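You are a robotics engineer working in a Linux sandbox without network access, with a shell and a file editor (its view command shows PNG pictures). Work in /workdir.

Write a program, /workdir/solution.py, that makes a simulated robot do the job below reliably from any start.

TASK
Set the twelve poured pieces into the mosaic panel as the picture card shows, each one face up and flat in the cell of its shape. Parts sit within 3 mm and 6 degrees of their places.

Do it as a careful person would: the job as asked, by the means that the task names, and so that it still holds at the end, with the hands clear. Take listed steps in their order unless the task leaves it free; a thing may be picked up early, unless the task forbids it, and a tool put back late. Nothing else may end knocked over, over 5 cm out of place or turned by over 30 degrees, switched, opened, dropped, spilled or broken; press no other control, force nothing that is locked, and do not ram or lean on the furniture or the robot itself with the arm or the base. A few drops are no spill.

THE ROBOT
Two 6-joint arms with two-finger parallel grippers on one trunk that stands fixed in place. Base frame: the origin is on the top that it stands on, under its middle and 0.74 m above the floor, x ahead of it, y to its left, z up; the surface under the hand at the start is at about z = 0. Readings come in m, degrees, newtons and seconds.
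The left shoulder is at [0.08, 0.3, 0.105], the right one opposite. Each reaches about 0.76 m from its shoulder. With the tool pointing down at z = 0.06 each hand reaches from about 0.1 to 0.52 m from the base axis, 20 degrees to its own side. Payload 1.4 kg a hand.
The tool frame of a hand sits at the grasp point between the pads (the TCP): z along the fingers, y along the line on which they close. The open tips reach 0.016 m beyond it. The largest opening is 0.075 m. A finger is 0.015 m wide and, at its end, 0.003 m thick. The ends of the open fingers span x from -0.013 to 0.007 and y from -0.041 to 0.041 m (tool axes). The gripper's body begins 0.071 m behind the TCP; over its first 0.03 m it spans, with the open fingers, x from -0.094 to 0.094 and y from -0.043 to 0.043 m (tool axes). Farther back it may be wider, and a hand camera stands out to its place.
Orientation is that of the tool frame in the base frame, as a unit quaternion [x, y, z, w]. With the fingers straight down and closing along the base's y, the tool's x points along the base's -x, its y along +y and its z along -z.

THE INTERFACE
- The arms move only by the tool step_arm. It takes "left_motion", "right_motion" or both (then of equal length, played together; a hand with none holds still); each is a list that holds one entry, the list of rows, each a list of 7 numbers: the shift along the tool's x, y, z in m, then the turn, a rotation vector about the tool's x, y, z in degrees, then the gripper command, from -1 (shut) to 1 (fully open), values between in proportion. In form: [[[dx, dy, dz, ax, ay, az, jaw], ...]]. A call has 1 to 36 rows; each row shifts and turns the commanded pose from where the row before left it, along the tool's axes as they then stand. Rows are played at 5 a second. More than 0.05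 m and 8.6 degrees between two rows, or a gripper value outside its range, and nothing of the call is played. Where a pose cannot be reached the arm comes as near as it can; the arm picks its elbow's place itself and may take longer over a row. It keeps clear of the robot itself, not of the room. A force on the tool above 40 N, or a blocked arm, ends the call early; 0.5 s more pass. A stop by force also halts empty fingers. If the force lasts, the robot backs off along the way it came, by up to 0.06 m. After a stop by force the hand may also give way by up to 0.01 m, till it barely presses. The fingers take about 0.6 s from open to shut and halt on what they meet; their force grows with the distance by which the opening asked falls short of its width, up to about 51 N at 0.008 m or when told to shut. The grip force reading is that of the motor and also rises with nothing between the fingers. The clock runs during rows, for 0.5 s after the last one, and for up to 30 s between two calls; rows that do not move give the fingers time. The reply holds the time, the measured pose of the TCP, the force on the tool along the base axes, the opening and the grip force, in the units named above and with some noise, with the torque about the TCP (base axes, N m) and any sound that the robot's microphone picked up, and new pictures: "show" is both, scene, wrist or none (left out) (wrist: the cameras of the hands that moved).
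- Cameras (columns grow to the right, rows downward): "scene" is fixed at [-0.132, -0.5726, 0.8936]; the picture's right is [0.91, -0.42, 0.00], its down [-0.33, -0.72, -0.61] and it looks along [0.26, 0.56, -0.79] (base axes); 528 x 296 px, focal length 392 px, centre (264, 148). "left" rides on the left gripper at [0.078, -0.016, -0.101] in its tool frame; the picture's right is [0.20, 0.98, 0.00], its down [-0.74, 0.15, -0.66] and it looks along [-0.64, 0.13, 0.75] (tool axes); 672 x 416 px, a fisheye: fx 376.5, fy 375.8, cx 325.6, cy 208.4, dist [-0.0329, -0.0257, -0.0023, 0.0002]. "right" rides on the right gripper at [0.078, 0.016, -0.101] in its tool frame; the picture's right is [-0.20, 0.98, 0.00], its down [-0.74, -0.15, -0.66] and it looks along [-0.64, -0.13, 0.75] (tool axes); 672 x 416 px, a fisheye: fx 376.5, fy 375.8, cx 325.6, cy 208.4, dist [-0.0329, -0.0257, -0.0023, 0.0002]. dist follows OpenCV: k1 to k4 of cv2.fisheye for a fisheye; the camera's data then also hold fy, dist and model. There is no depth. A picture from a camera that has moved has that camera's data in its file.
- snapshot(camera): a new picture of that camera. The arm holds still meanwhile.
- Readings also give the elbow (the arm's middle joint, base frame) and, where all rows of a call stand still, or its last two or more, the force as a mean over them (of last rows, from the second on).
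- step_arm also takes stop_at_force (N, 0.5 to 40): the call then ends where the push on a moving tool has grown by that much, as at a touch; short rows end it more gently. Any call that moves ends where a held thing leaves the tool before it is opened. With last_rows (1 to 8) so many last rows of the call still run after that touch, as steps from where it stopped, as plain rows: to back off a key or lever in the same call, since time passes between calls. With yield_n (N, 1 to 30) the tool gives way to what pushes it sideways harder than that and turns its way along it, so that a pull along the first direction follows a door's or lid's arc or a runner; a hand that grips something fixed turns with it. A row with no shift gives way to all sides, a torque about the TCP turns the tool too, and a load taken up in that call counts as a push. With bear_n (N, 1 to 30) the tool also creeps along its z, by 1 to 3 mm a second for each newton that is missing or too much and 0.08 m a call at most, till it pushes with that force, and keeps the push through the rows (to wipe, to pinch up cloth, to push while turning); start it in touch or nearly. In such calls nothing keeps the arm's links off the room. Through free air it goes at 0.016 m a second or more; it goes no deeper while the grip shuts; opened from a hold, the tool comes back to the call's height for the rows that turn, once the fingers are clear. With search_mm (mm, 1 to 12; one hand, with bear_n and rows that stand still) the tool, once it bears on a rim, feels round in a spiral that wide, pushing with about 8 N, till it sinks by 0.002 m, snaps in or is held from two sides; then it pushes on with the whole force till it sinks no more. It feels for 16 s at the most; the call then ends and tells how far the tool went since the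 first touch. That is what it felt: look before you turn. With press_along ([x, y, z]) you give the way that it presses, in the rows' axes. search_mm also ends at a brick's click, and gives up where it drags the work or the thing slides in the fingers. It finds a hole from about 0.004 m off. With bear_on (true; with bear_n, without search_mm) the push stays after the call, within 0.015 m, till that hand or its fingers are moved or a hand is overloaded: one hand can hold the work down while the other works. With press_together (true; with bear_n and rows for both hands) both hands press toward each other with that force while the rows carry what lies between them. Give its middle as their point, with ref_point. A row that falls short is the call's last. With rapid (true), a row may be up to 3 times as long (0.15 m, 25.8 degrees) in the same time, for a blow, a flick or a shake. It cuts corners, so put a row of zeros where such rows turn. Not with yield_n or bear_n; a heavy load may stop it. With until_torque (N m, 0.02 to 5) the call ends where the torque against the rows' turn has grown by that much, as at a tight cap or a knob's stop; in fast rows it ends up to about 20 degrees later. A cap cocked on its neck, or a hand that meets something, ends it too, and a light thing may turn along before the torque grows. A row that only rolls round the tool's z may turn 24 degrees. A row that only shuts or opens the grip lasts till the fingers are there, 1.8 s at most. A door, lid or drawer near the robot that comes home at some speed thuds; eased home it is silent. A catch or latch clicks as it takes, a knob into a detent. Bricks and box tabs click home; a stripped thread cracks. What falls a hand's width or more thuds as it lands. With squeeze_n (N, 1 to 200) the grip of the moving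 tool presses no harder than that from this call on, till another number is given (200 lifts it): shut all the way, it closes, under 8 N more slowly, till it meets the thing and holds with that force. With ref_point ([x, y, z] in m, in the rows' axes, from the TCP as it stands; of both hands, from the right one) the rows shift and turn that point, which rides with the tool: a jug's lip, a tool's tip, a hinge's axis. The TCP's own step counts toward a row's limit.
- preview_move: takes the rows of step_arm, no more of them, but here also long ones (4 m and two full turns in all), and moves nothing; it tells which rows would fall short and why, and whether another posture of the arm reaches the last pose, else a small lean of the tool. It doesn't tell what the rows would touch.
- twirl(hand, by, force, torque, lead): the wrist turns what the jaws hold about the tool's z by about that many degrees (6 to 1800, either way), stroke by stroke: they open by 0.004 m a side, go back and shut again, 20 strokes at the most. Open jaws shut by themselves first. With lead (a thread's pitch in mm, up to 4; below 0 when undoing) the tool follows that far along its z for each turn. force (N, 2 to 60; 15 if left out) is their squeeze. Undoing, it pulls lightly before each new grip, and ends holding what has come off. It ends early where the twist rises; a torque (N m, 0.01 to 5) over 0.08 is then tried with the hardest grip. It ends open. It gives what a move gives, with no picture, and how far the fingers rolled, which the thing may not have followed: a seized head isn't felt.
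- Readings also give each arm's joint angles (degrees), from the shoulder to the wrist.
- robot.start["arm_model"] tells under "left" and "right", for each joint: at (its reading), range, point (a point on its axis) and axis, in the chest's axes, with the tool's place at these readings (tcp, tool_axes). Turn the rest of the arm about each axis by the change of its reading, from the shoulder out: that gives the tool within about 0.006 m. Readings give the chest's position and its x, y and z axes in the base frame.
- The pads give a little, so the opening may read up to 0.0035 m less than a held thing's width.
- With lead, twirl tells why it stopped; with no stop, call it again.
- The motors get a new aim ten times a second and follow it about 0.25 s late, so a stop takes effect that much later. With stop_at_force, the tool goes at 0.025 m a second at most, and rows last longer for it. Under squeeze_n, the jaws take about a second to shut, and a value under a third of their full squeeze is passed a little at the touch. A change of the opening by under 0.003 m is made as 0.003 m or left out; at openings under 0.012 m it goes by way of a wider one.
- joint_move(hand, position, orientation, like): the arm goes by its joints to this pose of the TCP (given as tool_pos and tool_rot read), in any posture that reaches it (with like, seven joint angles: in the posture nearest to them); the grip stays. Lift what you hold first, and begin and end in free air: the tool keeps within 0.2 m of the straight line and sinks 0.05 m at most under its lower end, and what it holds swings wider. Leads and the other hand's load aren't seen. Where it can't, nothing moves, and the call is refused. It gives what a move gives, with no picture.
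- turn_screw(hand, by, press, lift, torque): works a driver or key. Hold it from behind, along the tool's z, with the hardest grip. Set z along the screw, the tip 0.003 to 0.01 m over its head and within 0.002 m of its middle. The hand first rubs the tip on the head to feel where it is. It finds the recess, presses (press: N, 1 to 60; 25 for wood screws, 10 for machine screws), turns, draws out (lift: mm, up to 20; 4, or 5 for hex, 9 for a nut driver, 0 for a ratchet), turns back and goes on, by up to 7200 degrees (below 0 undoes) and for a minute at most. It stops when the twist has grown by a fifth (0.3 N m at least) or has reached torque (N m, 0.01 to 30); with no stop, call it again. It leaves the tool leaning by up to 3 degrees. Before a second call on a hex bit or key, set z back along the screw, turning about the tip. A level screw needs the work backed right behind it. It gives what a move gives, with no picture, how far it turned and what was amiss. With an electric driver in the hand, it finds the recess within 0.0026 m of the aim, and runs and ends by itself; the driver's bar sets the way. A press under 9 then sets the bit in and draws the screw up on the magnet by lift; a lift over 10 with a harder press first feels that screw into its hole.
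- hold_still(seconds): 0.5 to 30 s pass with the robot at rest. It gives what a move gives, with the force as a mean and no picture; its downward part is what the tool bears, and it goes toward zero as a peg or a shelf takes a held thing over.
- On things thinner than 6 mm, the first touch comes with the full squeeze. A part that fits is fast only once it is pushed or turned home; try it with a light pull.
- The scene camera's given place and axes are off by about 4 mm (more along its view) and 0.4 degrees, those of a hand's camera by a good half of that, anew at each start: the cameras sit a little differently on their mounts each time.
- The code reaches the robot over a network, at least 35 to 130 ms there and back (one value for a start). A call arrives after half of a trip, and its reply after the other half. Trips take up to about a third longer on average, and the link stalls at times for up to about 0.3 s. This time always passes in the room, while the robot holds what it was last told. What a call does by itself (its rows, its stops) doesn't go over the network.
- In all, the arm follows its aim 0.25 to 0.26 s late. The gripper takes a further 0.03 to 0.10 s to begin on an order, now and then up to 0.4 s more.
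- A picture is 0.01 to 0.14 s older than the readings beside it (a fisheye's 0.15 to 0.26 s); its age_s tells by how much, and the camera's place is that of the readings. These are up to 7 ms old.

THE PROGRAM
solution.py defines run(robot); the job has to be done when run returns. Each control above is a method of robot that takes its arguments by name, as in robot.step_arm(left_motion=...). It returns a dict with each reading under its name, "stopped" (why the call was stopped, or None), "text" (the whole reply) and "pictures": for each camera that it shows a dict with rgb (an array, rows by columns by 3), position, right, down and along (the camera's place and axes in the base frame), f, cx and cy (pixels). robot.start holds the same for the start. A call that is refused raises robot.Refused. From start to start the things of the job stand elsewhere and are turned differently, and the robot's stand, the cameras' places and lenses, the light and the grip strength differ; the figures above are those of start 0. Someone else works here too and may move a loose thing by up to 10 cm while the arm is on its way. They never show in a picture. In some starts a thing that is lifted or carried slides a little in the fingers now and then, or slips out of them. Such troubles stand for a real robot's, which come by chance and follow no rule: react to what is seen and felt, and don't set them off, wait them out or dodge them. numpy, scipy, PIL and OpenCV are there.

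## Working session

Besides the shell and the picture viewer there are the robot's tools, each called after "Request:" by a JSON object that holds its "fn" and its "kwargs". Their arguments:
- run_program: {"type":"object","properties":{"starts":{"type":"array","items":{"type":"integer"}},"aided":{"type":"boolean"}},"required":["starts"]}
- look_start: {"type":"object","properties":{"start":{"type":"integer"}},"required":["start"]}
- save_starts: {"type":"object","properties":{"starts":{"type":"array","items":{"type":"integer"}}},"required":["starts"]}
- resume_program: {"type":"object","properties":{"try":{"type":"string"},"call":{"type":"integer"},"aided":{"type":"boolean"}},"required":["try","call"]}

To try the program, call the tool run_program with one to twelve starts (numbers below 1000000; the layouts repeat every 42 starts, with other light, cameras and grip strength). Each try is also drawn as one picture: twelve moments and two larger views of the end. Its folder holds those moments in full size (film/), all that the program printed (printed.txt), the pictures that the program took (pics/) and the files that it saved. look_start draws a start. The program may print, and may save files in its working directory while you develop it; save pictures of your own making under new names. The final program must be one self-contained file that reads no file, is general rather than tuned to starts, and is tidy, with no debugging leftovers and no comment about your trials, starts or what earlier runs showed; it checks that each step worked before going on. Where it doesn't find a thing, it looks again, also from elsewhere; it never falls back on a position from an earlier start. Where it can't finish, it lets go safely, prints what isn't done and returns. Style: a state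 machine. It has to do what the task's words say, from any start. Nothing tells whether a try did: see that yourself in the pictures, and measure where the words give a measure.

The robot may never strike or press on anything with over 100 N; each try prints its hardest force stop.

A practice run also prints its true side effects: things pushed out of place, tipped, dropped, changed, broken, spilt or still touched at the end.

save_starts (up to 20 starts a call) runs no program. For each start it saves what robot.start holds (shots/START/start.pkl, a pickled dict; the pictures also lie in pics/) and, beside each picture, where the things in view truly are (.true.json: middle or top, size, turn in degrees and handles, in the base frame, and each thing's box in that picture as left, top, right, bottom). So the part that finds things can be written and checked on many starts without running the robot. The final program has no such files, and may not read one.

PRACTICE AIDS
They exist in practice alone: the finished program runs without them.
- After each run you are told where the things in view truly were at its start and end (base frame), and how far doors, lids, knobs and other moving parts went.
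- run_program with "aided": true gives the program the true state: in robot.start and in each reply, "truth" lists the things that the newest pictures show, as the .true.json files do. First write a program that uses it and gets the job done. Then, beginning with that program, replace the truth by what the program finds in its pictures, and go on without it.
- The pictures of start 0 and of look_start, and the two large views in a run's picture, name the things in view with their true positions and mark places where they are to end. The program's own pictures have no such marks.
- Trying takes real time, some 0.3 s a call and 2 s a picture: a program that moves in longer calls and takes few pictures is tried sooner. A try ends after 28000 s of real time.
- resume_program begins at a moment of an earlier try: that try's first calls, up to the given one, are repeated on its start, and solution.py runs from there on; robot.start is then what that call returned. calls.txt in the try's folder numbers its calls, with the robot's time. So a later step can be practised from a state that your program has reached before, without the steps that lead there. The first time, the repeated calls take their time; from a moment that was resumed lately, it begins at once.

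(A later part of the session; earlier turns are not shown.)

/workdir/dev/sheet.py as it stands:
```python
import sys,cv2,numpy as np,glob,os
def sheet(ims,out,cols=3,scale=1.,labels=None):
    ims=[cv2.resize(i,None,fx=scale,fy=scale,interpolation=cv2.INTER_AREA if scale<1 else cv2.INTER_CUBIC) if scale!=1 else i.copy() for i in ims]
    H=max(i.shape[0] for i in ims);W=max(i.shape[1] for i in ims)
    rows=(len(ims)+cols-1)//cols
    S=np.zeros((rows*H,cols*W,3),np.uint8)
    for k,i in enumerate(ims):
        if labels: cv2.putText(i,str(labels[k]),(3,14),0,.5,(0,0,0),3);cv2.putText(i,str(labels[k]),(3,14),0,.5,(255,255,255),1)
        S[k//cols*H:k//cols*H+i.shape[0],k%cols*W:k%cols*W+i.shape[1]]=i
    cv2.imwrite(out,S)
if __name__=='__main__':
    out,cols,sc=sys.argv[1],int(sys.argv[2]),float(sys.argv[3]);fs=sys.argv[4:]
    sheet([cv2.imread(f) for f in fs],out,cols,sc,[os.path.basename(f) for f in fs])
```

```bash
cd /workdir; cat src/f_world.py; cat dev/build.py dev/lib.py dev/rec.py
```

```text
# ---------------------------------------------------------------- following the things by sight

def piece_outline(view, piece, bodies=()):
    def outline(frame):
        edges = contour(SHAPES[piece].solid.edges, view.eye(frame))
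        edges = edges[view.shows(moved(frame, edges[:, 0]), bodies)]
        return edges, np.full(len(edges), VIVID)
    return outline


def lid_outline(view, piece, bodies):
    """The outline of a piece's face, which is all that shows of it among its neighbours."""
    def outline(frame):
        edges = contour(SHAPES[piece].lid.edges, view.eye(frame))
        edges = edges[view.shows(moved(frame, edges[:, 0]), bodies)]
        return edges, np.full(len(edges), LIT)
    return outline


def panel_outline(view, seated, bodies):
    """The outlines of the ribs, the board and the faces of the seated pieces."""
    def outline(frame):
        eye = view.eye(frame)
        board = contour(BOARD_SOLID.edges, eye)
        parts = [(contour(RIB_EDGES, eye), GOLD), (board[~RIB_FIELD_SOLID.hides(eye, board[:, 0])], DARK)]
        shapes = [SHAPES[piece] for piece in seated]
        parts += [(contour(shape.lid.edges, eye - shape.seat[:3, 3]) + (shape.seat[:3, 3], (0, 0, 0)), LIT) for shape in shapes]
        edges = np.concatenate([part for part, _ in parts])
        cue = np.concatenate([np.full(len(part), kind) for part, kind in parts])
        shown = view.shows(moved(frame, edges[:, 0]), bodies + [(shape.core, frame @ shape.seat) for shape in shapes])
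        return edges[shown], cue[shown]
    return outline


def card_outline(view, bodies):
    """The gold lines of the card's picture."""
    def outline(frame):
        edges = CARD_EDGES[view.shows(moved(frame, CARD_EDGES[:, 0]), bodies)]
        return edges, np.full(len(edges), GOLD)
    return outline


def finger_outline(view):
    edges = finger_contour(view.opening)

    def outline(frame):
        shown = view.frames(view.pixels(moved(frame, edges[:, 0])))
        return edges[shown], np.full(shown.sum(), DARK)
    return outline


def best_fit(view, outline, guess, doubt, enough=0.8):
    """Fits an outline from ever farther starts round a guess, till one fit is good enough."""
    gap = length(view.eye(guess)) / 18
    span = min(3, int(2 * np.sqrt(doubt[0, 0] + doubt[1, 1]) / gap))
    best = None
    for x, y in sorted(itertools.product(range(-span, span + 1), repeat=2), key=lambda start: np.hypot(*start)):
        fit = Fit(view, outline, guess, doubt, (14, 9, 5, 3, 2), guess @ shift(x * gap, y * gap))
        if best is None or fit.merit() > best.merit():
            best = fit
        if best.merit() > enough:
            break
    return best


def calibrate(views):
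    """Corrects the place of a camera on its hand by the open fingers in its views."""
    fits = [Fit(view, finger_outline(view), np.eye(4), doubt_of(2.5, 3, 0.25, 0.25), (14, 9, 5, 3, 2)) for view in views]
    best = max(fits, key=Fit.merit)
    if best.support > 0.75:
        views[0].arm.camera = inverse(best.pose) @ views[0].arm.camera
    note("camera", views[0].arm.hand, views[0].arm.camera, [fit.support for fit in fits], best.pose[:3, 3])  #D
    return best.support > 0.75


class Load:
    """A piece in the fingers. Its marbling tells whether it has slid since the last look."""

    FACE = lattice(*[np.arange(-36, 37, 1.5) * MM] * 2)
    SLIDES = [shift(x * MM, 0, TIP + z * MM) @ pose(about_y(tilt * DEG)) @ shift(z=-TIP)
              for x in np.arange(-8, 8.1, 0.8) for z in range(-2, 8, 2) for tilt in range(-20, 21, 5)]

    def __init__(self, piece, in_hand):
        self.piece, self.in_hand = piece, in_hand
        self.points = self.marbling = None

    def remember(self, view, in_hand):
        points = at_height(self.FACE[SHAPES[self.piece].outline.outside(self.FACE) < -2.5 * MM], THICKNESS)
        self.in_hand, self.points = in_hand, points[view.shows(moved(in_hand, points))]
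        self.marbling = view.pattern(moved(in_hand, self.points))

    def match(self, view, in_hand):
        return view.pattern(moved(in_hand, self.points)) @ self.marbling

    def measure(self, view):
        """Finds the piece by its outline alone; False if it doesn't show."""
        outline = piece_outline(view, self.piece)
        fit = best_fit(view, outline, self.in_hand, doubt_of(2, 1.5, 1.2, 6))
        if fit.support < 0.85:
            slid = best_fit(view, outline, self.in_hand, doubt_of(5, 4, 12, 12))
            fit = slid if slid.support > fit.support + 0.12 else fit
        note("fit", view, "held", fit)  #D
        if fit.support > 0.75:
            self.remember(view, fit.pose)
        return fit.support > 0.75

    def follow(self, view):
        """Keeps the pose in the hand unless another suits both outline and marbling clearly better."""
        if self.marbling is None:
            return self.measure(view)
        outline = piece_outline(view, self.piece)
        still = Fit(view, outline, self.in_hand, doubt_of(0.02, 0.02, 0.02, 0.02), (2,))
        unmoved = self.match(view, self.in_hand)
        options = [(still.support + unmoved + 0.12, still)]
        if unmoved < 0.95:
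            starts = sorted((slide @ self.in_hand for slide in self.SLIDES), key=lambda start: -self.match(view, start))
            fits = [Fit(view, outline, start, doubt_of(1, 1, 2, 2), (5, 3, 2)) for start in starts[:5]]
            fits.append(best_fit(view, outline, self.in_hand, doubt_of(4, 3, 10, 8)))
            options += [(fit.support + self.match(view, fit.pose), fit) for fit in fits if self.match(view, fit.pose) > unmoved]
        score, best = max(options, key=lambda option: option[0])
        note("fit", view, "held", best)  #D
        if best is not still or score < 1.4: say("  slid %.2f -> %.2f" % (options[0][0], score), step_between(self.in_hand, best.pose) / UNITS)  #D
        if score < 1.15:
            return self.measure(view)
        self.remember(view, self.in_hand if best is still else best.pose)
        return True


class World:
    """What the cameras have made out: the panel, the pieces on and off it, and what is in the way.

    A piece is loose on the table, held, seated in its cell, askew (with a pose in the panel's
    frame) or missing. Of the missing ones, those that fell may lie anyhow.
    """

    def __init__(self):
        self.belief = Belief()
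        self.seated, self.confirmed, self.fallen = set(), set(), set()
        self.askew = {}
        self.load = None
        self.bottles = []
        self.free_room = np.ones(TABLE.shape[:2], np.float32)

    def loose(self):
        return self.belief.known & PIECES

    def located(self):
        return self.loose() | self.seated | set(self.askew)

    def held(self):
        return {self.load.piece} if self.load else set()

    def missing(self):
        return PIECES - self.located() - self.held() | {PANEL, CARD} - self.belief.known

    def forget(self, thing):
        for kind in (self.belief.known, self.seated, self.confirmed, self.fallen):
            kind.discard(thing)
        self.askew.pop(thing, None)

    def lose(self, piece, place):
        """Notes that a piece has fallen near a place."""
        self.belief.enter(piece, place)
        self.forget(piece)
        self.fallen.add(piece)

    def place(self, thing):
        if thing in self.seated or thing in self.askew:
            return self.belief.place(PANEL) @ self.askew.get(thing, SHAPES[thing].seat)
        return self.belief.place(thing)

    def tool(self, posture):
        """The true pose of the tool of an arm, or of a view."""
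        return self.belief.tool(posture.side, posture.joints)

    def heights(self, points, but=None):
        """How high the table, or what lies on it, is at points."""
        local = moved(inverse(self.place(PANEL)), points)
        on_rib = np.abs(np.min([shape.cell.outside(local) for shape in SHAPES], 0)) < 1.3 * MM
        heights = np.where(on_rib, RIB_TOP, FLOOR * (BOARD.outside(local) < 0))
        for piece in self.located() - {but}:
            face = self.place(piece) @ shift(z=THICKNESS)
            top = face[2, 3] - (points[..., :2] - face[:2, 3]) @ face[:2, 2] / face[2, 2]
            over = SHAPES[piece].outline.outside(moved(inverse(face), np.concatenate([points[..., :2], top[..., None]], -1))) < 0
            heights = np.maximum(heights, top * over)
        return heights

    def bodies(self, view, pieces):
        """Those of some pieces that can hide something in a view, and the held one, as it sees them."""
        to_tool = inverse(self.tool(view))
        bodies = [(SHAPES[piece].solid, to_tool @ self.place(piece)) for piece in pieces]
        bodies = [(solid, frame) for solid, frame in bodies if view.frames(view.pixels(frame[:3, 3]), -80)]
        return bodies + [(SHAPES[piece].solid, self.load.in_hand) for piece in self.held()]

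    def outline(self, view, thing):
        if thing == PANEL:
            return panel_outline(view, self.seated, self.bodies(view, self.located() - self.seated))
        if thing == CARD:
            return card_outline(view, self.bodies(view, ()))
        bodies = self.bodies(view, self.located() - {thing})
        if thing not in self.loose():
            return lid_outline(view, thing, bodies)
        if PANEL in self.belief.known:
            bodies.append((BOARD_SOLID, inverse(self.tool(view)) @ self.place(PANEL)))
        return piece_outline(view, thing, bodies)

    def track(self, view, thing):
        """Looks for a thing where it is expected: True if it is there, None if it is out of sight."""
        outline, guess = self.outline(view, thing), inverse(self.tool(view)) @ self.place(thing)
        least = 25 if thing in self.askew else 50 if thing in PIECES else 120
        if len(outline(guess)[0]) < least or not (thing == CARD or view.looks_down_on(guess)):
            return None
        if thing in self.askew:
            return self.adopt_askew(view, thing, [guess])
        fit = best_fit(view, outline, guess, 4 * self.belief.doubt(view.side, thing) + (thing == CARD) * Belief.CARD_FIT_DOUBT)
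        note("fit", view, thing, fit)  #D
        return fit.merit() > 0.62 and self.belief.update(view.side, thing, fit.pose, fit.information)

    def confirm(self, view, piece):
        """Whether a piece shows flat in its cell."""
        seat = inverse(self.tool(view)) @ self.place(PANEL) @ SHAPES[piece].seat
        outline = lid_outline(view, piece, self.bodies(view, self.located() - {piece}))
        if len(outline(seat)[0]) < 0.5 * len(SHAPES[piece].outline.rim(2.9 * MM)):
            return False
        fit = Fit(view, outline, seat, doubt_of(0.5, 0.15, 0.2, 0.8), (4, 3, 2))
        note("fit", view, ("seat", piece), fit)  #D
        if fit.support > 0.72 and likeness(view, piece, fit.pose) > 0.35:
            self.forget(piece)
            self.seated.add(piece)
            self.confirmed.add(piece)
            return True
        return False

    def adopt_askew(self, view, piece, guesses):
        """Takes a piece to lie askew where its face is seen near a guess, if it can rest there."""
        outline, options = self.outline(view, piece), []
        underside = at_height(Load.FACE[SHAPES[piece].outline.outside(Load.FACE) < -3 * MM], 0)
        for guess in guesses:
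            fit = best_fit(view, outline, guess, doubt_of(4, 3, 5, 6), 0.85)
            points = moved(self.tool(view) @ fit.pose, underside)
            gap = (points[:, 2] - self.heights(points, piece)).min()
            note("fit", view, ("askew", piece, gap, likeness(view, piece, fit.pose)), fit)  #D
            if fit.merit() > 0.65 and abs(gap) < 5 * MM and likeness(view, piece, fit.pose) > 0.5:
                options.append(fit)
        if options:
            self.forget(piece)
            self.askew[piece] = inverse(self.place(PANEL)) @ self.tool(view) @ max(options, key=Fit.merit).pose
        return bool(options)

    def adopt(self, view, thing, guesses):
        """Takes the panel or the card to stand at the best of some places, if its outline bears that out."""
        fit = max((best_fit(view, self.outline(view, thing), inverse(self.tool(view)) @ place, doubt_of(9, 6, 3, 6))
                   for place in guesses), key=Fit.merit)
        note("fit", view, ("find", thing), fit)  #D
        found = self.tool(view) @ fit.pose
        sure = fit.support > 0.72 and fit.count > 200 and abs(found[2, 3]) < 0.03 and tilt_of(found) < 10 * DEG
        if sure:
            self.belief.enter(thing, found, 0.006)
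        return sure

    def find_panel(self, views):
        """Seeks the panel anywhere on the table that the views look down on."""
        guesses = [(score, view, place) for view in views for score, place in panel_guesses(view, inverse(self.tool(view)))
                   if view.looks_down_on(inverse(self.tool(view)) @ place)]
        return any(self.adopt(view, PANEL, [place, place @ lying(0, 0, np.pi)])
                   for _, view, place in sorted(guesses, key=lambda guess: -guess[0])[:8])

    def find_card(self, views):
        place = card_guess([(view, inverse(self.tool(view))) for view in views])
        return any(self.adopt(view, CARD, [place]) for view in views)

    def find_pieces(self, views):
        """Spots the pieces on the table, and takes up those that are new or have been moved."""
        sightings = []
        for view in views:
            to_tool = inverse(self.tool(view))
            bodies = self.bodies(view, self.seated)
            bodies += [(CARD_SOLID, to_tool @ self.place(CARD))] if CARD in self.belief.known else []
            for piece, place in itertools.chain(*piece_guesses(view, to_tool, bodies)):
                if piece in self.loose() | self.missing():
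                    fit = Fit(view, piece_outline(view, piece, bodies), to_tool @ place, doubt_of(6, 6, 3, 8), (12, 8, 5, 3, 2))
                    quality = fit.support * likeness(view, piece, fit.pose, bodies) * ramp(fit.count, -150, 100)
                    if quality > 0.68:
                        note("fit", view, ("spot", piece), fit)  #D
                        sightings.append((quality - 0.2 * length(view.eye(fit.pose)), piece, self.tool(view) @ fit.pose))
        taken = {}
        for _, piece, place in sorted(sightings, key=lambda sighting: -sighting[0]):
            if piece not in taken and all(length((place - other)[:2, 3]) > 0.035 for other in taken.values()):
                taken[piece] = place
                change = step_between(self.place(piece), place)
                if piece not in self.loose() or length(change[:2]) > 0.012 or abs(change[5]) > 10 * DEG:
                    self.belief.enter(piece, place, 0.006)

    def find_fallen(self, view, piece):
        to_tool = inverse(self.tool(view))
        guesses = fallen_guesses(view, to_tool, piece, self.belief.place(piece)[:2, 3], self.heights)
        return self.adopt_askew(view, piece, [to_tool @ guess for guess in guesses])

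    def take_in(self, views):
        """Brings everything up to date that some views show, and tells which things were seen."""
        def track_all(things):
            outcomes = collections.defaultdict(set)
            for view in views:
                self.belief.arm_at(view.side, view.joints)
                for thing in things:
                    outcomes[self.track(view, thing)].add(thing)
            return outcomes

        seen = set()
        for thing, find in ((PANEL, self.find_panel), (CARD, self.find_card)):
            outcomes = track_all(self.belief.known & {thing})
            if not outcomes[True] and not outcomes[None] - outcomes[False] and find(views):
                outcomes = track_all([thing])
            seen |= outcomes[True]
        if PANEL in seen:
            seen |= {piece for piece in self.fallen | set(self.askew) if self.confirm(views[-1], piece)}
        self.find_pieces(views)
        seen |= track_all(self.loose() | set(self.askew))[True]
        for piece in self.fallen - seen:
            if PANEL in self.belief.known and self.find_fallen(views[-1], piece):
                seen.add(piece)
            elif piece in self.loose():
                self.lose(piece, self.place(piece))
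        self.fallen -= seen
        return seen

    def find_obstacles(self, views):
        looks = [(view, inverse(self.tool(view))) for view in views]
        self.bottles, clutter = find_bottles(looks, self.place(CARD)), find_clutter(looks)
        for thing in self.belief.known - {CARD}:
            outline = BOARD if thing == PANEL else SHAPES[thing].outline
            clutter &= outline.outside(moved(inverse(self.place(thing)), at_height(TABLE, 0))) > 0.022
        clutter = cv2.morphologyEx(clutter.astype(np.uint8), cv2.MORPH_OPEN, np.ones((3, 3), np.uint8))
        self.free_room = cv2.distanceTransform(1 - clutter, cv2.DIST_L2, 3) * np.float32(GRID)
        note("obstacles", self.place(CARD), self.bottles, clutter)  #D

    def clutter_room(self, points):
        """How far points of the table are from low things that are no part of the job."""
        cells = np.round((points[..., :2] - TABLE[0, 0]) / GRID).astype(int).clip(0, np.array(TABLE.shape[:2]) - 1)
        return self.free_room[cells[..., 0], cells[..., 1]]
import sys,glob,re
mode=sys.argv[1]
s=''.join(open(f).read() for f in sorted(glob.glob('/workdir/src/[a-z]_*.py')))
if mode=='final':
    s=''.join(l for l in s.splitlines(True) if not l.rstrip().endswith('#D'))
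else:
    for f in sys.argv[2:]: s+='\n\n'+open(f).read()
    s+=open('/workdir/dev/rec.py').read()
compile(s,'solution.py','exec');open('/workdir/solution.py','w').write(s);print(len(s.splitlines()),'lines')
import glob,pickle,json,sys,time,os
sys.path.insert(0,'/workdir/dev')
NOTES=[]
def note(*a): NOTES.append(a)
def say(*a): print(*a)
for _f in sorted(glob.glob('/workdir/src/[a-z]_*.py')): exec(compile(open(_f).read(),_f,'exec'))
from sheet import sheet
np.set_printoptions(precision=2,suppress=True,linewidth=170)
UNITS=np.array([MM]*3+[DEG]*3)
def rd(o,h): return pose(Rotation.from_quat(o[h+'_tool_rot']).as_matrix(),o[h+'_tool_pos'])
def campose(p):
    u,_,v=np.linalg.svd(np.array([p['right'],p['down'],p['along']]).T);return pose(u@v,p['position'])
def logpics(run):
    return [(i,h,p,o) for i,(n,kw,o) in enumerate(pickle.load(open('/workdir/runs/'+run+'/log.pkl','rb'))) for h,p in o.get('pictures',{}).items() if h!='scene']
def shot(s): return pickle.load(open(f'/workdir/shots/{s}/start.pkl','rb'))
SZ=[(46, 48), (56, 56), (60, 40), (53, 56), (51, 58), (52, 55), (59, 52), (49, 56), (38, 45), (54, 48), (57, 55), (57, 41)]
def truth_poses(tr):
    out={}
    for t in tr:
        if 'piece' in t['name']:
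            k=int(np.argmin(np.abs(np.array(SZ)-1000*np.array(t['size'][:2])).sum(1)));c=SHAPES[k].outline.corners
            out[k]=lying(*t['centre'][:2],t['yaw']*DEG,t['foot_top_z'][0])@shift(*-(c.min(0)+c.max(0))/2)
        elif 'panel' in t['name']: out[12]=lying(*t['centre'][:2],t['yaw']*DEG)
        elif 'card' in t['name']: out['card']=lying(*t['centre'][:2],t['yaw']*DEG)
    return out
def canvas(p,s=2,g=1): return cv2.resize((255*(p['rgb'][...,::-1]/255.)**g).astype(np.uint8),None,fx=s,fy=s,interpolation=cv2.INTER_CUBIC)
def dots(im,uv,col=(0,0,255),s=2,r=1):
    for q in uv:
        if abs(q).max()<3000: cv2.circle(im,tuple(((q+.5)*s-.5).round().astype(int).tolist()),r,col,-1)
def drawfit(im,v,f,s=2,r=1,col=(0,255,0)):
    if f.count>=12:
        uv=v.pixels(moved(f.pose,f.points));dots(im,uv[f.agrees],col,s,r);dots(im,uv[~f.agrees],(0,0,255),s,r)
class Stub:
    def __init__(s,start): s.start=start
def load(run):
    d=glob.glob('/workdir/runs/'+run+'*')[0];L,N=pickle.load(open(d+'/log.pkl','rb'))
    files={h:sorted(glob.glob(d+f'/pics/*_{h}.png')) for h in ('left','right','scene')};cnt={h:0 for h in files}
    for n,kw,o in L:
        for h,p in o.get('pictures',{}).items():
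            p['file']=files[h][cnt[h]];cnt[h]+=1
    return L,N
def full(o):
    o=dict(o);o['pictures']={h:dict(p,rgb=cv2.imread(p['file'])[...,::-1]) for h,p in o.get('pictures',{}).items()};return o
def alltruth(L):
    out={}
    for n,kw,o in L[::-1]: out.update(truth_poses(o.get('truth',[])))
    return out
def rig(run):
    L,N=load(run);arms={h:Arm(Stub(full(L[0][2])),h) for h in SIDES}
    for n in N:
        if n[1]=='camera': arms[n[2]].camera=n[3]
    def view(c):
        o=full(L[c][2]);h=[h for h in o['pictures'] if h!='scene'][0];arms[h].read(o);v=View(arms[h]);v.picture=arms[h].picture;return v
    return L,N,view
def crop(im,uv,s,r=90):
    c=(uv*s).astype(int);r=int(r*s);im=np.pad(im,((r,r),(r,r),(0,0)));return im[c[1]:c[1]+2*r,c[0]:c[0]+2*r].copy()
def said(run): return [l for l in open(glob.glob('/workdir/runs/'+run+'*')[0]+'/said.txt').read().split('\n') if l and l[0].isdigit()]
def carries(run,N):
    """[(piece,[(call,pose)...])]"""
    S=said(run);starts=[(int(l.split()[0]),int(l.split()[2])) for l in S if l.split()[1]=='grip'];out={}
    for n in N:
        if n[1]=='fit' and n[4]=='held': out.setdefault(max(s for s in starts if s[0]<n[0]),[]).append((n[2],n[5]))
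    return [(k[1],v) for k,v in out.items()]
def survey_views(run):
    L,N,view=rig(run);end=[n[0] for n in N if n[1]=='obstacles'][0]
    return L,N,[view(c) for c in range(3,end+1) if L[c][2].get('pictures') and min(L[c][2][h+'_opening'] for h in L[c][2]['pictures'])<0.01]


# ---------------------------------------------------------------- dev harness
import pickle, time, traceback
NOTES = []
REC = []


def note(kind, *a):
    if kind == "fit":
        view, thing, fit = a
        uv = view.pixels(moved(fit.pose, fit.points)).astype(np.float16) if fit.count >= 12 else None
        a = (view.call, view.arm.hand, thing, fit.pose, fit.support, fit.count, uv, fit.agrees if uv is not None else None)
    if kind == "world":
        w = a[0]; a = (w.belief.mean.copy(), w.belief.covariance.astype(np.float32), dict(w.belief.last), set(w.belief.known), set(w.seated), dict(w.askew))
    NOTES.append((len(REC[0].log) - 1 if REC else 0, kind, *a))


UNITS = np.array([MM] * 3 + [DEG] * 3)
plain_view = View.__init__


def view_init(s, arm):
    plain_view(s, arm); s.call = len(REC[0].log) - 1 if REC else 0


View.__init__ = view_init
SAID = []


def say(*a):
    line = '%d ' % (len(REC[0].log) - 1) + ' '.join(str(x) for x in a)
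    SAID.append(line)


class Rec:
    def __init__(s, robot):
        s.r = robot; s.start = robot.start; s.Refused = robot.Refused; s.log = [('start', {}, s.slim(robot.start))]; s.last = robot.start

    def slim(s, o):
        o = dict(o); o['pictures'] = {h: {k: v for k, v in p.items() if k != 'rgb'} for h, p in o.get('pictures', {}).items()}
        return o

    def __getattr__(s, name):
        f = getattr(s.r, name)

        def g(**kw):
            if len(s.log) > 480: raise RuntimeError('call cap')
            o = f(**kw); s.log.append((name, kw, s.slim(o))); s.last = o; return o
        return g


SZ = [(46, 48), (56, 56), (60, 40), (53, 56), (51, 58), (52, 55), (59, 52), (49, 56), (38, 45), (54, 48), (57, 55), (57, 41)]


def truth_poses(tr):
    out = {}
    for t in tr:
        if 'piece' in t['name']:
            k = int(np.argmin(np.abs(np.array(SZ) - 1000 * np.array(t['size'][:2])).sum(1))); c = SHAPES[k].outline.corners
            out[k] = lying(*t['centre'][:2], t['yaw'] * DEG, t['foot_top_z'][0]) @ shift(*-(c.min(0) + c.max(0)) / 2)
        elif 'panel' in t['name']: out[12] = lying(*t['centre'][:2], t['yaw'] * DEG)
        elif 'card' in t['name']: out['card'] = lying(*t['centre'][:2], t['yaw'] * DEG)
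    return out


plain_run = run


def run(robot):
    np.set_printoptions(precision=2, suppress=True, linewidth=150)
    r = Rec(robot); REC.append(r)
    try:
        plain_run(r)
    except Exception:
        print(traceback.format_exc()[-900:]); SAID.append(traceback.format_exc())
    finally:
        open('said.txt', 'w').write('\n'.join(SAID) + '\n')
        import collections, resource
        print(dict(collections.Counter(l.split()[1] for l in SAID if l.split(' ')[1].isalpha())), 'cpu %.0f' % time.process_time(), 'MB', resource.getrusage(resource.RUSAGE_SELF).ru_maxrss // 1024)
        print([l[:70] for l in SAID if 'interrupted' in l][:4])
        pickle.dump((r.log, NOTES), open('log.pkl', 'wb'))
```

```bash
cd /workdir; python dev/build.py dev
```

```text
2038 lines
```

Request:
{"fn": "run_program", "kwargs": {"starts": [3,4,7,12,29,31,37,39], "aided": true}}

```text
start 3: the program ran to its end; ended at 401 s after 159 calls; force stops 0; side effects: none; picture: runs/015_start3/film.png
truly, at the start (base frame, m): mosaic panel middle [0.33, 0.024, 0.011], turned -92.0 degrees; poured mosaic piece middle [0.475, 0.134, 0.008], turned 150.0 degrees; poured mosaic piece middle [0.323, 0.196, 0.008], turned -91.0 degrees; poured mosaic piece middle [0.27, -0.271, 0.008], turned 40.0 degrees; poured mosaic piece middle [0.512, 0.395, 0.008], turned -71.0 degrees; poured mosaic piece middle [0.419, -0.209, 0.008], turned 137.0 degrees; poured mosaic piece middle [0.384, 0.324, 0.008], turned -59.0 degrees; poured mosaic piece middle [0.153, 0.282, 0.008], turned -69.0 degrees; poured mosaic piece middle [0.139, 0.049, 0.008], turned 104.0 degrees; poured mosaic piece middle [0.487, 0.043, 0.008], turned -137.0 degrees; poured mosaic piece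 middle [0.111, -0.069, 0.008], turned -163.0 degrees; poured mosaic piece middle [0.541, 0.304, 0.008], turned 55.0 degrees; poured mosaic piece middle [0.489, -0.092, 0.008], turned 145.0 degrees; grooved mold wall middle [0.38, -0.42, 0.02], turned -180.0 degrees; grooved mold wall middle [0.38, -0.495, 0.02], turned -180.0 degrees; paint bottle middle [0.64, 0.41, 0.093], turned -100.0 degrees
truly, at the end (base frame, m): mosaic panel middle [0.33, 0.024, 0.011], turned -92.0 degrees; poured mosaic piece middle [0.283, 0.102, 0.022], turned -92.0 degrees; poured mosaic piece middle [0.286, 0.057, 0.022], turned -92.0 degrees; poured mosaic piece middle [0.276, 0.006, 0.022], turned -92.0 degrees; poured mosaic piece middle [0.282, -0.046, 0.022], turned -92.0 degrees; poured mosaic piece middle [0.335, 0.096, 0.022], turned -92.0 degrees; poured mosaic piece middle [0.336, 0.043, 0.022], turned -92.0 degrees; poured mosaic piece middle [0.319, -0.003, 0.022], turned -92.0 degrees; poured mosaic piece middle [0.337, -0.05, 0.022], turned -91.0 degrees; poured mosaic piece middle [0.383, 0.102, 0.022], turned -93.0 degrees; poured mosaic piece middle [0.38, 0.055, 0.022], turned -92.0 degrees; poured mosaic piece middle [0.375, 0.0, 0.022], turned -92.0 degrees; poured mosaic piece middle [0.38, -0.046, 0.022], turned -92.0 degrees; grooved mold wall middle [0.38, -0.42, 0.02], turned -180.0 degrees; grooved mold wall middle [0.38, -0.495, 0.02], turned -180.0 degrees; mold base plate middle [0.34, -0.72, 0.038], turned -90.0 degrees
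All twelve pieces are set.
{'begin': 1, 'survey': 1, 'choose': 15, 'reach': 14, 'grip': 14, 'carry': 13, 'insert': 12, 'inspect': 13, 'recover': 1, 'check': 1, 'finish': 1} cpu 37 MB 237
['98   interrupted: stopped in row 4 (right hand): the held thing left t']

start 4: the program ran to its end; ended at 430 s after 157 calls; force stops 0; side effects: none; picture: runs/015_start4/film.png
truly, at the start (base frame, m): mosaic panel middle [0.287, 0.05, 0.011], turned -86.0 degrees; poured mosaic piece middle [0.436, 0.08, 0.008], turned -166.0 degrees; poured mosaic piece middle [0.522, 0.374, 0.008], turned -153.0 degrees; poured mosaic piece middle [0.236, -0.255, 0.008], turned -151.0 degrees; poured mosaic piece middle [0.125, 0.089, 0.008], turned 31.0 degrees; poured mosaic piece middle [0.119, -0.18, 0.008], turned -152.0 degrees; poured mosaic piece middle [0.394, 0.287, 0.008], turned -161.0 degrees; poured mosaic piece middle [0.273, 0.261, 0.008], turned -164.0 degrees; poured mosaic piece middle [0.441, -0.142, 0.008], turned 147.0 degrees; poured mosaic piece middle [0.271, -0.174, 0.008], turned 81.0 degrees; poured mosaic piece middle [0.257, 0.386, 0.008], turned 26.0 degrees; poured mosaic piece middle [0.119, -0.031, 0.008], turned -52.0 degrees; grooved mold wall middle [0.33, -0.37, 0.02], turned -180.0 degrees; grooved mold wall middle [0.33, -0.445, 0.02], turned -180.0 degrees; paint bottle middle [0.59, 0.46, 0.093], turned -100.0 degrees; picture card middle [0.584, 0.09, 0.133], turned -90.0 degrees
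truly, at the end (base frame, m): mosaic panel middle [0.287, 0.05, 0.011], turned -86.0 degrees; poured mosaic piece middle [0.233, 0.122, 0.022], turned -86.0 degrees; poured mosaic piece middle [0.24, 0.078, 0.022], turned -85.0 degrees; poured mosaic piece middle [0.236, 0.027, 0.022], turned -86.0 degrees; poured mosaic piece middle [0.248, -0.024, 0.022], turned -86.0 degrees; poured mosaic piece middle [0.285, 0.123, 0.022], turned -86.0 degrees; poured mosaic piece middle [0.292, 0.069, 0.022], turned -87.0 degrees; poured mosaic piece middle [0.28, 0.022, 0.022], turned -86.0 degrees; poured mosaic piece middle [0.303, -0.022, 0.022], turned -86.0 degrees; poured mosaic piece middle [0.331, 0.133, 0.022], turned -86.0 degrees; poured mosaic piece middle [0.334, 0.086, 0.022], turned -86.0 degrees; poured mosaic piece middle [0.334, 0.032, 0.022], turned -86.0 degrees; poured mosaic piece middle [0.344, -0.015, 0.022], turned -86.0 degrees; grooved mold wall middle [0.33, -0.445, 0.02], turned -180.0 degrees; grooved mold wall middle [0.33, -0.37, 0.02], turned -180.0 degrees; mold base plate middle [0.29, -0.67, 0.038], turned -90.0 degrees
All twelve pieces are set.
{'begin': 1, 'survey': 1, 'choose': 16, 'reach': 15, 'grip': 15, 'carry': 12, 'insert': 12, 'inspect': 15, 'check': 1, 'finish': 1} cpu 45 MB 237
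[]

start 7: the program ran to its end; ended at 1112 s after 317 calls; force stops 0; side effects: none; picture: runs/015_start7/film.png
truly, at the start (base frame, m): mosaic panel middle [0.35, 0.09, 0.011], turned -90.0 degrees; poured mosaic piece middle [0.405, -0.089, 0.008], turned 30.0 degrees; poured mosaic piece middle [0.344, 0.366, 0.008], turned -83.0 degrees; poured mosaic piece middle [0.254, -0.232, 0.008], turned -104.0 degrees; poured mosaic piece middle [0.411, 0.266, 0.008], turned 7.0 degrees; poured mosaic piece middle [0.283, -0.13, 0.008], turned -152.0 degrees; poured mosaic piece middle [0.141, 0.119, 0.008], turned -51.0 degrees; poured mosaic piece middle [0.273, 0.503, 0.008], turned -131.0 degrees; poured mosaic piece middle [0.169, 0.369, 0.008], turned -78.0 degrees; poured mosaic piece middle [0.601, -0.203, 0.008], turned 52.0 degrees; poured mosaic piece middle [0.174, 0.009, 0.008], turned -1.0 degrees; poured mosaic piece middle [0.263, 0.26, 0.008], turned -13.0 degrees; poured mosaic piece middle [0.48, -0.161, 0.008], turned -78.0 degrees; grooved mold wall middle [0.38, -0.37, 0.02], turned -180.0 degrees; grooved mold wall middle [0.38, -0.445, 0.02], turned -180.0 degrees; picture card middle [0.59, 0.128, 0.133], turned -88.0 degrees
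truly, at the end (base frame, m): mosaic panel middle [0.35, 0.09, 0.011], turned -90.0 degrees; poured mosaic piece middle [0.301, 0.166, 0.022], turned -90.0 degrees; poured mosaic piece middle [0.305, 0.12, 0.022], turned -90.0 degrees; poured mosaic piece middle [0.297, 0.069, 0.022], turned -90.0 degrees; poured mosaic piece middle [0.306, 0.018, 0.022], turned -90.0 degrees; poured mosaic piece middle [0.352, 0.162, 0.022], turned -90.0 degrees; poured mosaic piece middle [0.356, 0.108, 0.022], turned -90.0 degrees; poured mosaic piece middle [0.34, 0.062, 0.022], turned -91.0 degrees; poured mosaic piece middle [0.259, 0.297, 0.017], turned 176.0 degrees; poured mosaic piece middle [0.401, 0.17, 0.022], turned -90.0 degrees; poured mosaic piece middle [0.399, 0.122, 0.022], turned -90.0 degrees; poured mosaic piece middle [0.263, 0.251, 0.008], turned 168.0 degrees; poured mosaic piece middle [0.402, 0.021, 0.022], turned -90.0 degrees; grooved mold wall middle [0.38, -0.445, 0.02], turned -180.0 degrees; grooved mold wall middle [0.38, -0.37, 0.02], turned -180.0 degrees; mold base plate middle [0.34, -0.67, 0.038], turned -90.0 degrees
Not done: pieces [7, 10] are not seen flat in their cells.
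{'begin': 1, 'survey': 1, 'choose': 52, 'search': 18, 'reach': 33, 'grip': 18, 'carry': 13, 'insert': 10, 'inspect': 15, 'recover': 3, 'check': 1, 'finish': 1} cpu 115 MB 273
['45   interrupted: stopped in row 8 (left hand): the held thing left th', '73   interrupted: stopped in row 8 (right hand): the held thing left t', "223   interrupted: the goal is beyond the joints' range"]

start 12: the program ran to its end; ended at 600 s after 227 calls; force stops 0; side effects: none; picture: runs/015_start12/film.png
truly, at the start (base frame, m): mosaic panel middle [0.35, 0.04, 0.011], turned -90.0 degrees; poured mosaic piece middle [0.197, -0.058, 0.008], turned -7.0 degrees; poured mosaic piece middle [0.468, 0.218, 0.008], turned -93.0 degrees; poured mosaic piece middle [0.364, -0.157, 0.008], turned 37.0 degrees; poured mosaic piece middle [0.385, 0.237, 0.008], turned 98.0 degrees; poured mosaic piece middle [0.22, -0.168, 0.008], turned -40.0 degrees; poured mosaic piece middle [0.55, 0.375, 0.008], turned -21.0 degrees; poured mosaic piece middle [0.448, 0.322, 0.008], turned 29.0 degrees; poured mosaic piece middle [0.14, 0.138, 0.008], turned -88.0 degrees; poured mosaic piece middle [0.329, -0.263, 0.008], turned 5.0 degrees; poured mosaic piece middle [0.252, -0.317, 0.008], turned -8.0 degrees; poured mosaic piece middle [0.155, 0.308, 0.008], turned 71.0 degrees; poured mosaic piece middle [0.475, 0.027, 0.008], turned 88.0 degrees; grooved mold wall middle [0.38, -0.42, 0.02], turned -180.0 degrees; grooved mold wall middle [0.38, -0.495, 0.02], turned -180.0 degrees; paint bottle middle [0.64, 0.41, 0.093], turned -100.0 degrees
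truly, at the end (base frame, m): mosaic panel middle [0.35, 0.04, 0.011], turned -90.0 degrees; poured mosaic piece middle [0.301, 0.115, 0.022], turned -91.0 degrees; poured mosaic piece middle [0.305, 0.071, 0.022], turned -90.0 degrees; poured mosaic piece middle [0.296, 0.021, 0.022], turned -90.0 degrees; poured mosaic piece middle [0.305, -0.032, 0.022], turned -90.0 degrees; poured mosaic piece middle [0.352, 0.112, 0.022], turned -90.0 degrees; poured mosaic piece middle [0.356, 0.059, 0.022], turned -90.0 degrees; poured mosaic piece middle [0.34, 0.013, 0.022], turned -91.0 degrees; poured mosaic piece middle [0.362, -0.034, 0.022], turned -90.0 degrees; poured mosaic piece middle [0.401, 0.119, 0.022], turned -89.0 degrees; poured mosaic piece middle [0.399, 0.073, 0.022], turned -91.0 degrees; poured mosaic piece middle [0.396, 0.018, 0.022], turned -90.0 degrees; poured mosaic piece middle [0.402, -0.029, 0.022], turned -91.0 degrees; grooved mold wall middle [0.38, -0.42, 0.02], turned -180.0 degrees; grooved mold wall middle [0.38, -0.495, 0.02], turned -180.0 degrees; mold base plate middle [0.34, -0.72, 0.038], turned -90.0 degrees
All twelve pieces are set.
{'begin': 1, 'survey': 1, 'choose': 24, 'reach': 22, 'grip': 21, 'carry': 13, 'insert': 12, 'inspect': 18, 'recover': 4, 'search': 1, 'check': 1, 'finish': 1} cpu 53 MB 237
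['32   interrupted: stopped in row 8 (left hand): the held thing left th', '155   interrupted: stopped in row 7 (left hand): the held thing left t', "169   interrupted: the goal is beyond the joints' range", '211   interrupted: stopped in row 9 (left hand): the held thing left t']

start 29: the program ran to its end; ended at 385 s after 149 calls; force stops 0; side effects: none; picture: runs/015_start29/film.png
truly, at the start (base frame, m): mosaic panel middle [0.396, 0.257, 0.011], turned 3.0 degrees; poured mosaic piece middle [0.112, 0.051, 0.008], turned -38.0 degrees; poured mosaic piece middle [0.351, 0.42, 0.008], turned 112.0 degrees; poured mosaic piece middle [0.166, -0.03, 0.008], turned -16.0 degrees; poured mosaic piece middle [0.232, 0.414, 0.008], turned 1.0 degrees; poured mosaic piece middle [0.28, -0.136, 0.008], turned -68.0 degrees; poured mosaic piece middle [0.13, 0.464, 0.008], turned 134.0 degrees; poured mosaic piece middle [0.451, 0.411, 0.008], turned 63.0 degrees; poured mosaic piece middle [0.156, 0.317, 0.008], turned -11.0 degrees; poured mosaic piece middle [0.509, -0.095, 0.008], turned 51.0 degrees; poured mosaic piece middle [0.373, 0.012, 0.008], turned -78.0 degrees; poured mosaic piece middle [0.397, 0.557, 0.008], turned -4.0 degrees; poured mosaic piece middle [0.253, 0.106, 0.008], turned 78.0 degrees; grooved mold wall middle [0.38, -0.295, 0.02], turned -180.0 degrees; grooved mold wall middle [0.38, -0.22, 0.02], turned -180.0 degrees; round mold core middle [0.47, -0.44, 0.009], turned -90.0 degrees
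truly, at the end (base frame, m): mosaic panel middle [0.396, 0.257, 0.011], turned 3.0 degrees; poured mosaic piece middle [0.324, 0.205, 0.022], turned 4.0 degrees; poured mosaic piece middle [0.369, 0.211, 0.022], turned 3.0 degrees; poured mosaic piece middle [0.419, 0.206, 0.022], turned 3.0 degrees; poured mosaic piece middle [0.47, 0.217, 0.022], turned 3.0 degrees; poured mosaic piece middle [0.324, 0.257, 0.022], turned 3.0 degrees; poured mosaic piece middle [0.378, 0.262, 0.022], turned 4.0 degrees; poured mosaic piece middle [0.425, 0.25, 0.022], turned 3.0 degrees; poured mosaic piece middle [0.47, 0.273, 0.022], turned 3.0 degrees; poured mosaic piece middle [0.315, 0.304, 0.022], turned 4.0 degrees; poured mosaic piece middle [0.361, 0.304, 0.022], turned 4.0 degrees; poured mosaic piece middle [0.415, 0.304, 0.022], turned 3.0 degrees; poured mosaic piece middle [0.463, 0.314, 0.022], turned 4.0 degrees; mold base plate middle [0.34, -0.52, 0.038], turned -90.0 degrees; grooved mold wall middle [0.38, -0.295, 0.02], turned -180.0 degrees; round mold core middle [0.47, -0.44, 0.009], turned -90.0 degrees
All twelve pieces are set.
{'begin': 1, 'survey': 1, 'choose': 15, 'reach': 14, 'grip': 14, 'carry': 12, 'insert': 12, 'inspect': 14, 'check': 1, 'finish': 1} cpu 37 MB 237
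[]

start 31: the program ran to its end; ended at 390 s after 150 calls; force stops 0; side effects: none; picture: runs/015_start31/film.png
truly, at the start (base frame, m): mosaic panel middle [0.394, 0.159, 0.011], turned 96.0 degrees; poured mosaic piece middle [0.11, 0.015, 0.008], turned -4.0 degrees; poured mosaic piece middle [0.369, 0.52, 0.008], turned -113.0 degrees; poured mosaic piece middle [0.442, -0.116, 0.008], turned 148.0 degrees; poured mosaic piece middle [0.12, 0.426, 0.008], turned 107.0 degrees; poured mosaic piece middle [0.21, 0.203, 0.008], turned 67.0 degrees; poured mosaic piece middle [0.265, 0.344, 0.008], turned 35.0 degrees; poured mosaic piece middle [0.368, 0.342, 0.008], turned -85.0 degrees; poured mosaic piece middle [0.468, 0.463, 0.008], turned 98.0 degrees; poured mosaic piece middle [0.28, -0.166, 0.008], turned 163.0 degrees; poured mosaic piece middle [0.217, 0.084, 0.008], turned -152.0 degrees; poured mosaic piece middle [0.156, 0.327, 0.008], turned -151.0 degrees; poured mosaic piece middle [0.34, -0.061, 0.008], turned -37.0 degrees; grooved mold wall middle [0.38, -0.32, 0.02], turned -180.0 degrees; grooved mold wall middle [0.38, -0.395, 0.02], turned -180.0 degrees; picture card middle [0.607, 0.146, 0.133], turned -91.0 degrees
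truly, at the end (base frame, m): mosaic panel middle [0.394, 0.159, 0.011], turned 96.0 degrees; poured mosaic piece middle [0.45, 0.09, 0.022], turned 96.0 degrees; poured mosaic piece middle [0.441, 0.134, 0.022], turned 95.0 degrees; poured mosaic piece middle [0.444, 0.185, 0.022], turned 96.0 degrees; poured mosaic piece middle [0.432, 0.235, 0.022], turned 96.0 degrees; poured mosaic piece middle [0.398, 0.086, 0.022], turned 96.0 degrees; poured mosaic piece middle [0.389, 0.14, 0.022], turned 96.0 degrees; poured mosaic piece middle [0.401, 0.188, 0.022], turned 95.0 degrees; poured mosaic piece middle [0.375, 0.232, 0.022], turned 96.0 degrees; poured mosaic piece middle [0.351, 0.076, 0.022], turned 95.0 degrees; poured mosaic piece middle [0.348, 0.122, 0.022], turned 96.0 degrees; poured mosaic piece middle [0.347, 0.176, 0.022], turned 96.0 degrees; poured mosaic piece middle [0.334, 0.223, 0.022], turned 96.0 degrees; grooved mold wall middle [0.38, -0.395, 0.02], turned -180.0 degrees; grooved mold wall middle [0.38, -0.32, 0.02], turned -180.0 degrees; mold base plate middle [0.34, -0.62, 0.038], turned -90.0 degrees
All twelve pieces are set.
{'begin': 1, 'survey': 1, 'choose': 15, 'reach': 14, 'grip': 14, 'carry': 12, 'insert': 12, 'inspect': 14, 'check': 1, 'finish': 1} cpu 36 MB 237
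[]

start 37: the program ran to its end; ended at 734 s after 238 calls; force stops 0; side effects: none; picture: runs/015_start37/film.png
truly, at the start (base frame, m): mosaic panel middle [0.35, 0.34, 0.011], turned -90.0 degrees; poured mosaic piece middle [0.435, 0.132, 0.008], turned 116.0 degrees; poured mosaic piece middle [0.361, 0.736, 0.008], turned -6.0 degrees; poured mosaic piece middle [0.466, 0.038, 0.008], turned -26.0 degrees; poured mosaic piece middle [0.256, 0.697, 0.008], turned -158.0 degrees; poured mosaic piece middle [0.346, 0.155, 0.008], turned -56.0 degrees; poured mosaic piece middle [0.235, 0.608, 0.008], turned 31.0 degrees; poured mosaic piece middle [0.596, 0.619, 0.008], turned -2.0 degrees; poured mosaic piece middle [0.209, 0.469, 0.008], turned -60.0 degrees; poured mosaic piece middle [0.477, 0.347, 0.008], turned 26.0 degrees; poured mosaic piece middle [0.204, 0.352, 0.008], turned -5.0 degrees; poured mosaic piece middle [0.073, 0.459, 0.008], turned -11.0 degrees; poured mosaic piece middle [0.619, 0.052, 0.008], turned 0.0 degrees; round mold core middle [0.47, -0.34, 0.009], turned -90.0 degrees; grooved mold wall middle [0.38, -0.195, 0.02], turned -180.0 degrees; mold base plate middle [0.34, -0.42, 0.038], turned -90.0 degrees
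truly, at the end (base frame, m): mosaic panel middle [0.35, 0.34, 0.011], turned -90.0 degrees; poured mosaic piece middle [0.302, 0.414, 0.022], turned -90.0 degrees; poured mosaic piece middle [0.306, 0.37, 0.022], turned -90.0 degrees; poured mosaic piece middle [0.297, 0.321, 0.022], turned -90.0 degrees; poured mosaic piece middle [0.305, 0.268, 0.022], turned -90.0 degrees; poured mosaic piece middle [0.352, 0.413, 0.022], turned -90.0 degrees; poured mosaic piece middle [0.356, 0.359, 0.022], turned -90.0 degrees; poured mosaic piece middle [0.38, 0.142, 0.008], turned -39.0 degrees; poured mosaic piece middle [0.361, 0.267, 0.022], turned -90.0 degrees; poured mosaic piece middle [0.401, 0.42, 0.022], turned -90.0 degrees; poured mosaic piece middle [0.399, 0.373, 0.022], turned -90.0 degrees; poured mosaic piece middle [0.396, 0.318, 0.022], turned -89.0 degrees; poured mosaic piece middle [0.383, 0.14, 0.024], turned -4.0 degrees; mold base plate middle [0.34, -0.42, 0.038], turned -90.0 degrees; mold divider middle [0.271, -0.655, 0.026], turned -90.0 degrees; mold divider middle [0.307, -0.655, 0.026], turned -90.0 degrees
Not done: pieces [2, 6, 11] are not seen flat in their cells.
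{'begin': 1, 'survey': 1, 'choose': 28, 'reach': 22, 'grip': 15, 'carry': 10, 'insert': 10, 'inspect': 13, 'slide': 1, 'search': 4, 'check': 2, 'finish': 1} cpu 49 MB 240
[]

start 39: the program ran to its end; ended at 422 s after 158 calls; force stops 0; side effects: none; picture: runs/015_start39/film.png
truly, at the start (base frame, m): mosaic panel middle [0.35, -0.16, 0.011], turned -90.0 degrees; poured mosaic piece middle [0.212, -0.203, 0.008], turned -103.0 degrees; poured mosaic piece middle [0.592, 0.132, 0.008], turned -83.0 degrees; poured mosaic piece middle [0.486, -0.393, 0.008], turned 105.0 degrees; poured mosaic piece middle [0.097, 0.167, 0.008], turned -12.0 degrees; poured mosaic piece middle [0.321, -0.425, 0.008], turned -107.0 degrees; poured mosaic piece middle [0.243, 0.153, 0.008], turned -53.0 degrees; poured mosaic piece middle [0.444, 0.085, 0.008], turned -163.0 degrees; poured mosaic piece middle [0.084, -0.056, 0.008], turned 100.0 degrees; poured mosaic piece middle [0.495, -0.479, 0.008], turned -139.0 degrees; poured mosaic piece middle [0.169, -0.103, 0.008], turned -23.0 degrees; poured mosaic piece middle [0.414, 0.191, 0.008], turned 72.0 degrees; poured mosaic piece middle [0.499, -0.276, 0.008], turned 145.0 degrees; paint bottle middle [0.64, 0.21, 0.093], turned -100.0 degrees; paint bottle middle [0.67, 0.29, 0.093], turned -80.0 degrees; picture card middle [0.647, -0.145, 0.133], turned -90.0 degrees
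truly, at the end (base frame, m): mosaic panel middle [0.35, -0.16, 0.011], turned -90.0 degrees; poured mosaic piece middle [0.302, -0.084, 0.022], turned -90.0 degrees; poured mosaic piece middle [0.67, 0.124, 0.008], turned -83.0 degrees; poured mosaic piece middle [0.298, -0.18, 0.022], turned -90.0 degrees; poured mosaic piece middle [0.306, -0.231, 0.022], turned -90.0 degrees; poured mosaic piece middle [0.352, -0.088, 0.022], turned -90.0 degrees; poured mosaic piece middle [0.356, -0.142, 0.022], turned -90.0 degrees; poured mosaic piece middle [0.341, -0.187, 0.022], turned -90.0 degrees; poured mosaic piece middle [0.361, -0.233, 0.022], turned -89.0 degrees; poured mosaic piece middle [0.398, -0.08, 0.026], turned -91.0 degrees; poured mosaic piece middle [0.399, -0.127, 0.022], turned -90.0 degrees; poured mosaic piece middle [0.395, -0.182, 0.022], turned -90.0 degrees; poured mosaic piece middle [0.403, -0.23, 0.022], turned -90.0 degrees; grooved mold wall middle [0.38, -0.62, 0.02], turned -180.0 degrees; grooved mold wall middle [0.38, -0.695, 0.02], turned -180.0 degrees
Not done: pieces [1] are not seen flat in their cells.
{'begin': 1, 'survey': 1, 'choose': 17, 'reach': 16, 'grip': 14, 'carry': 11, 'insert': 11, 'inspect': 14, 'check': 1, 'finish': 1} cpu 45 MB 237
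[]
```

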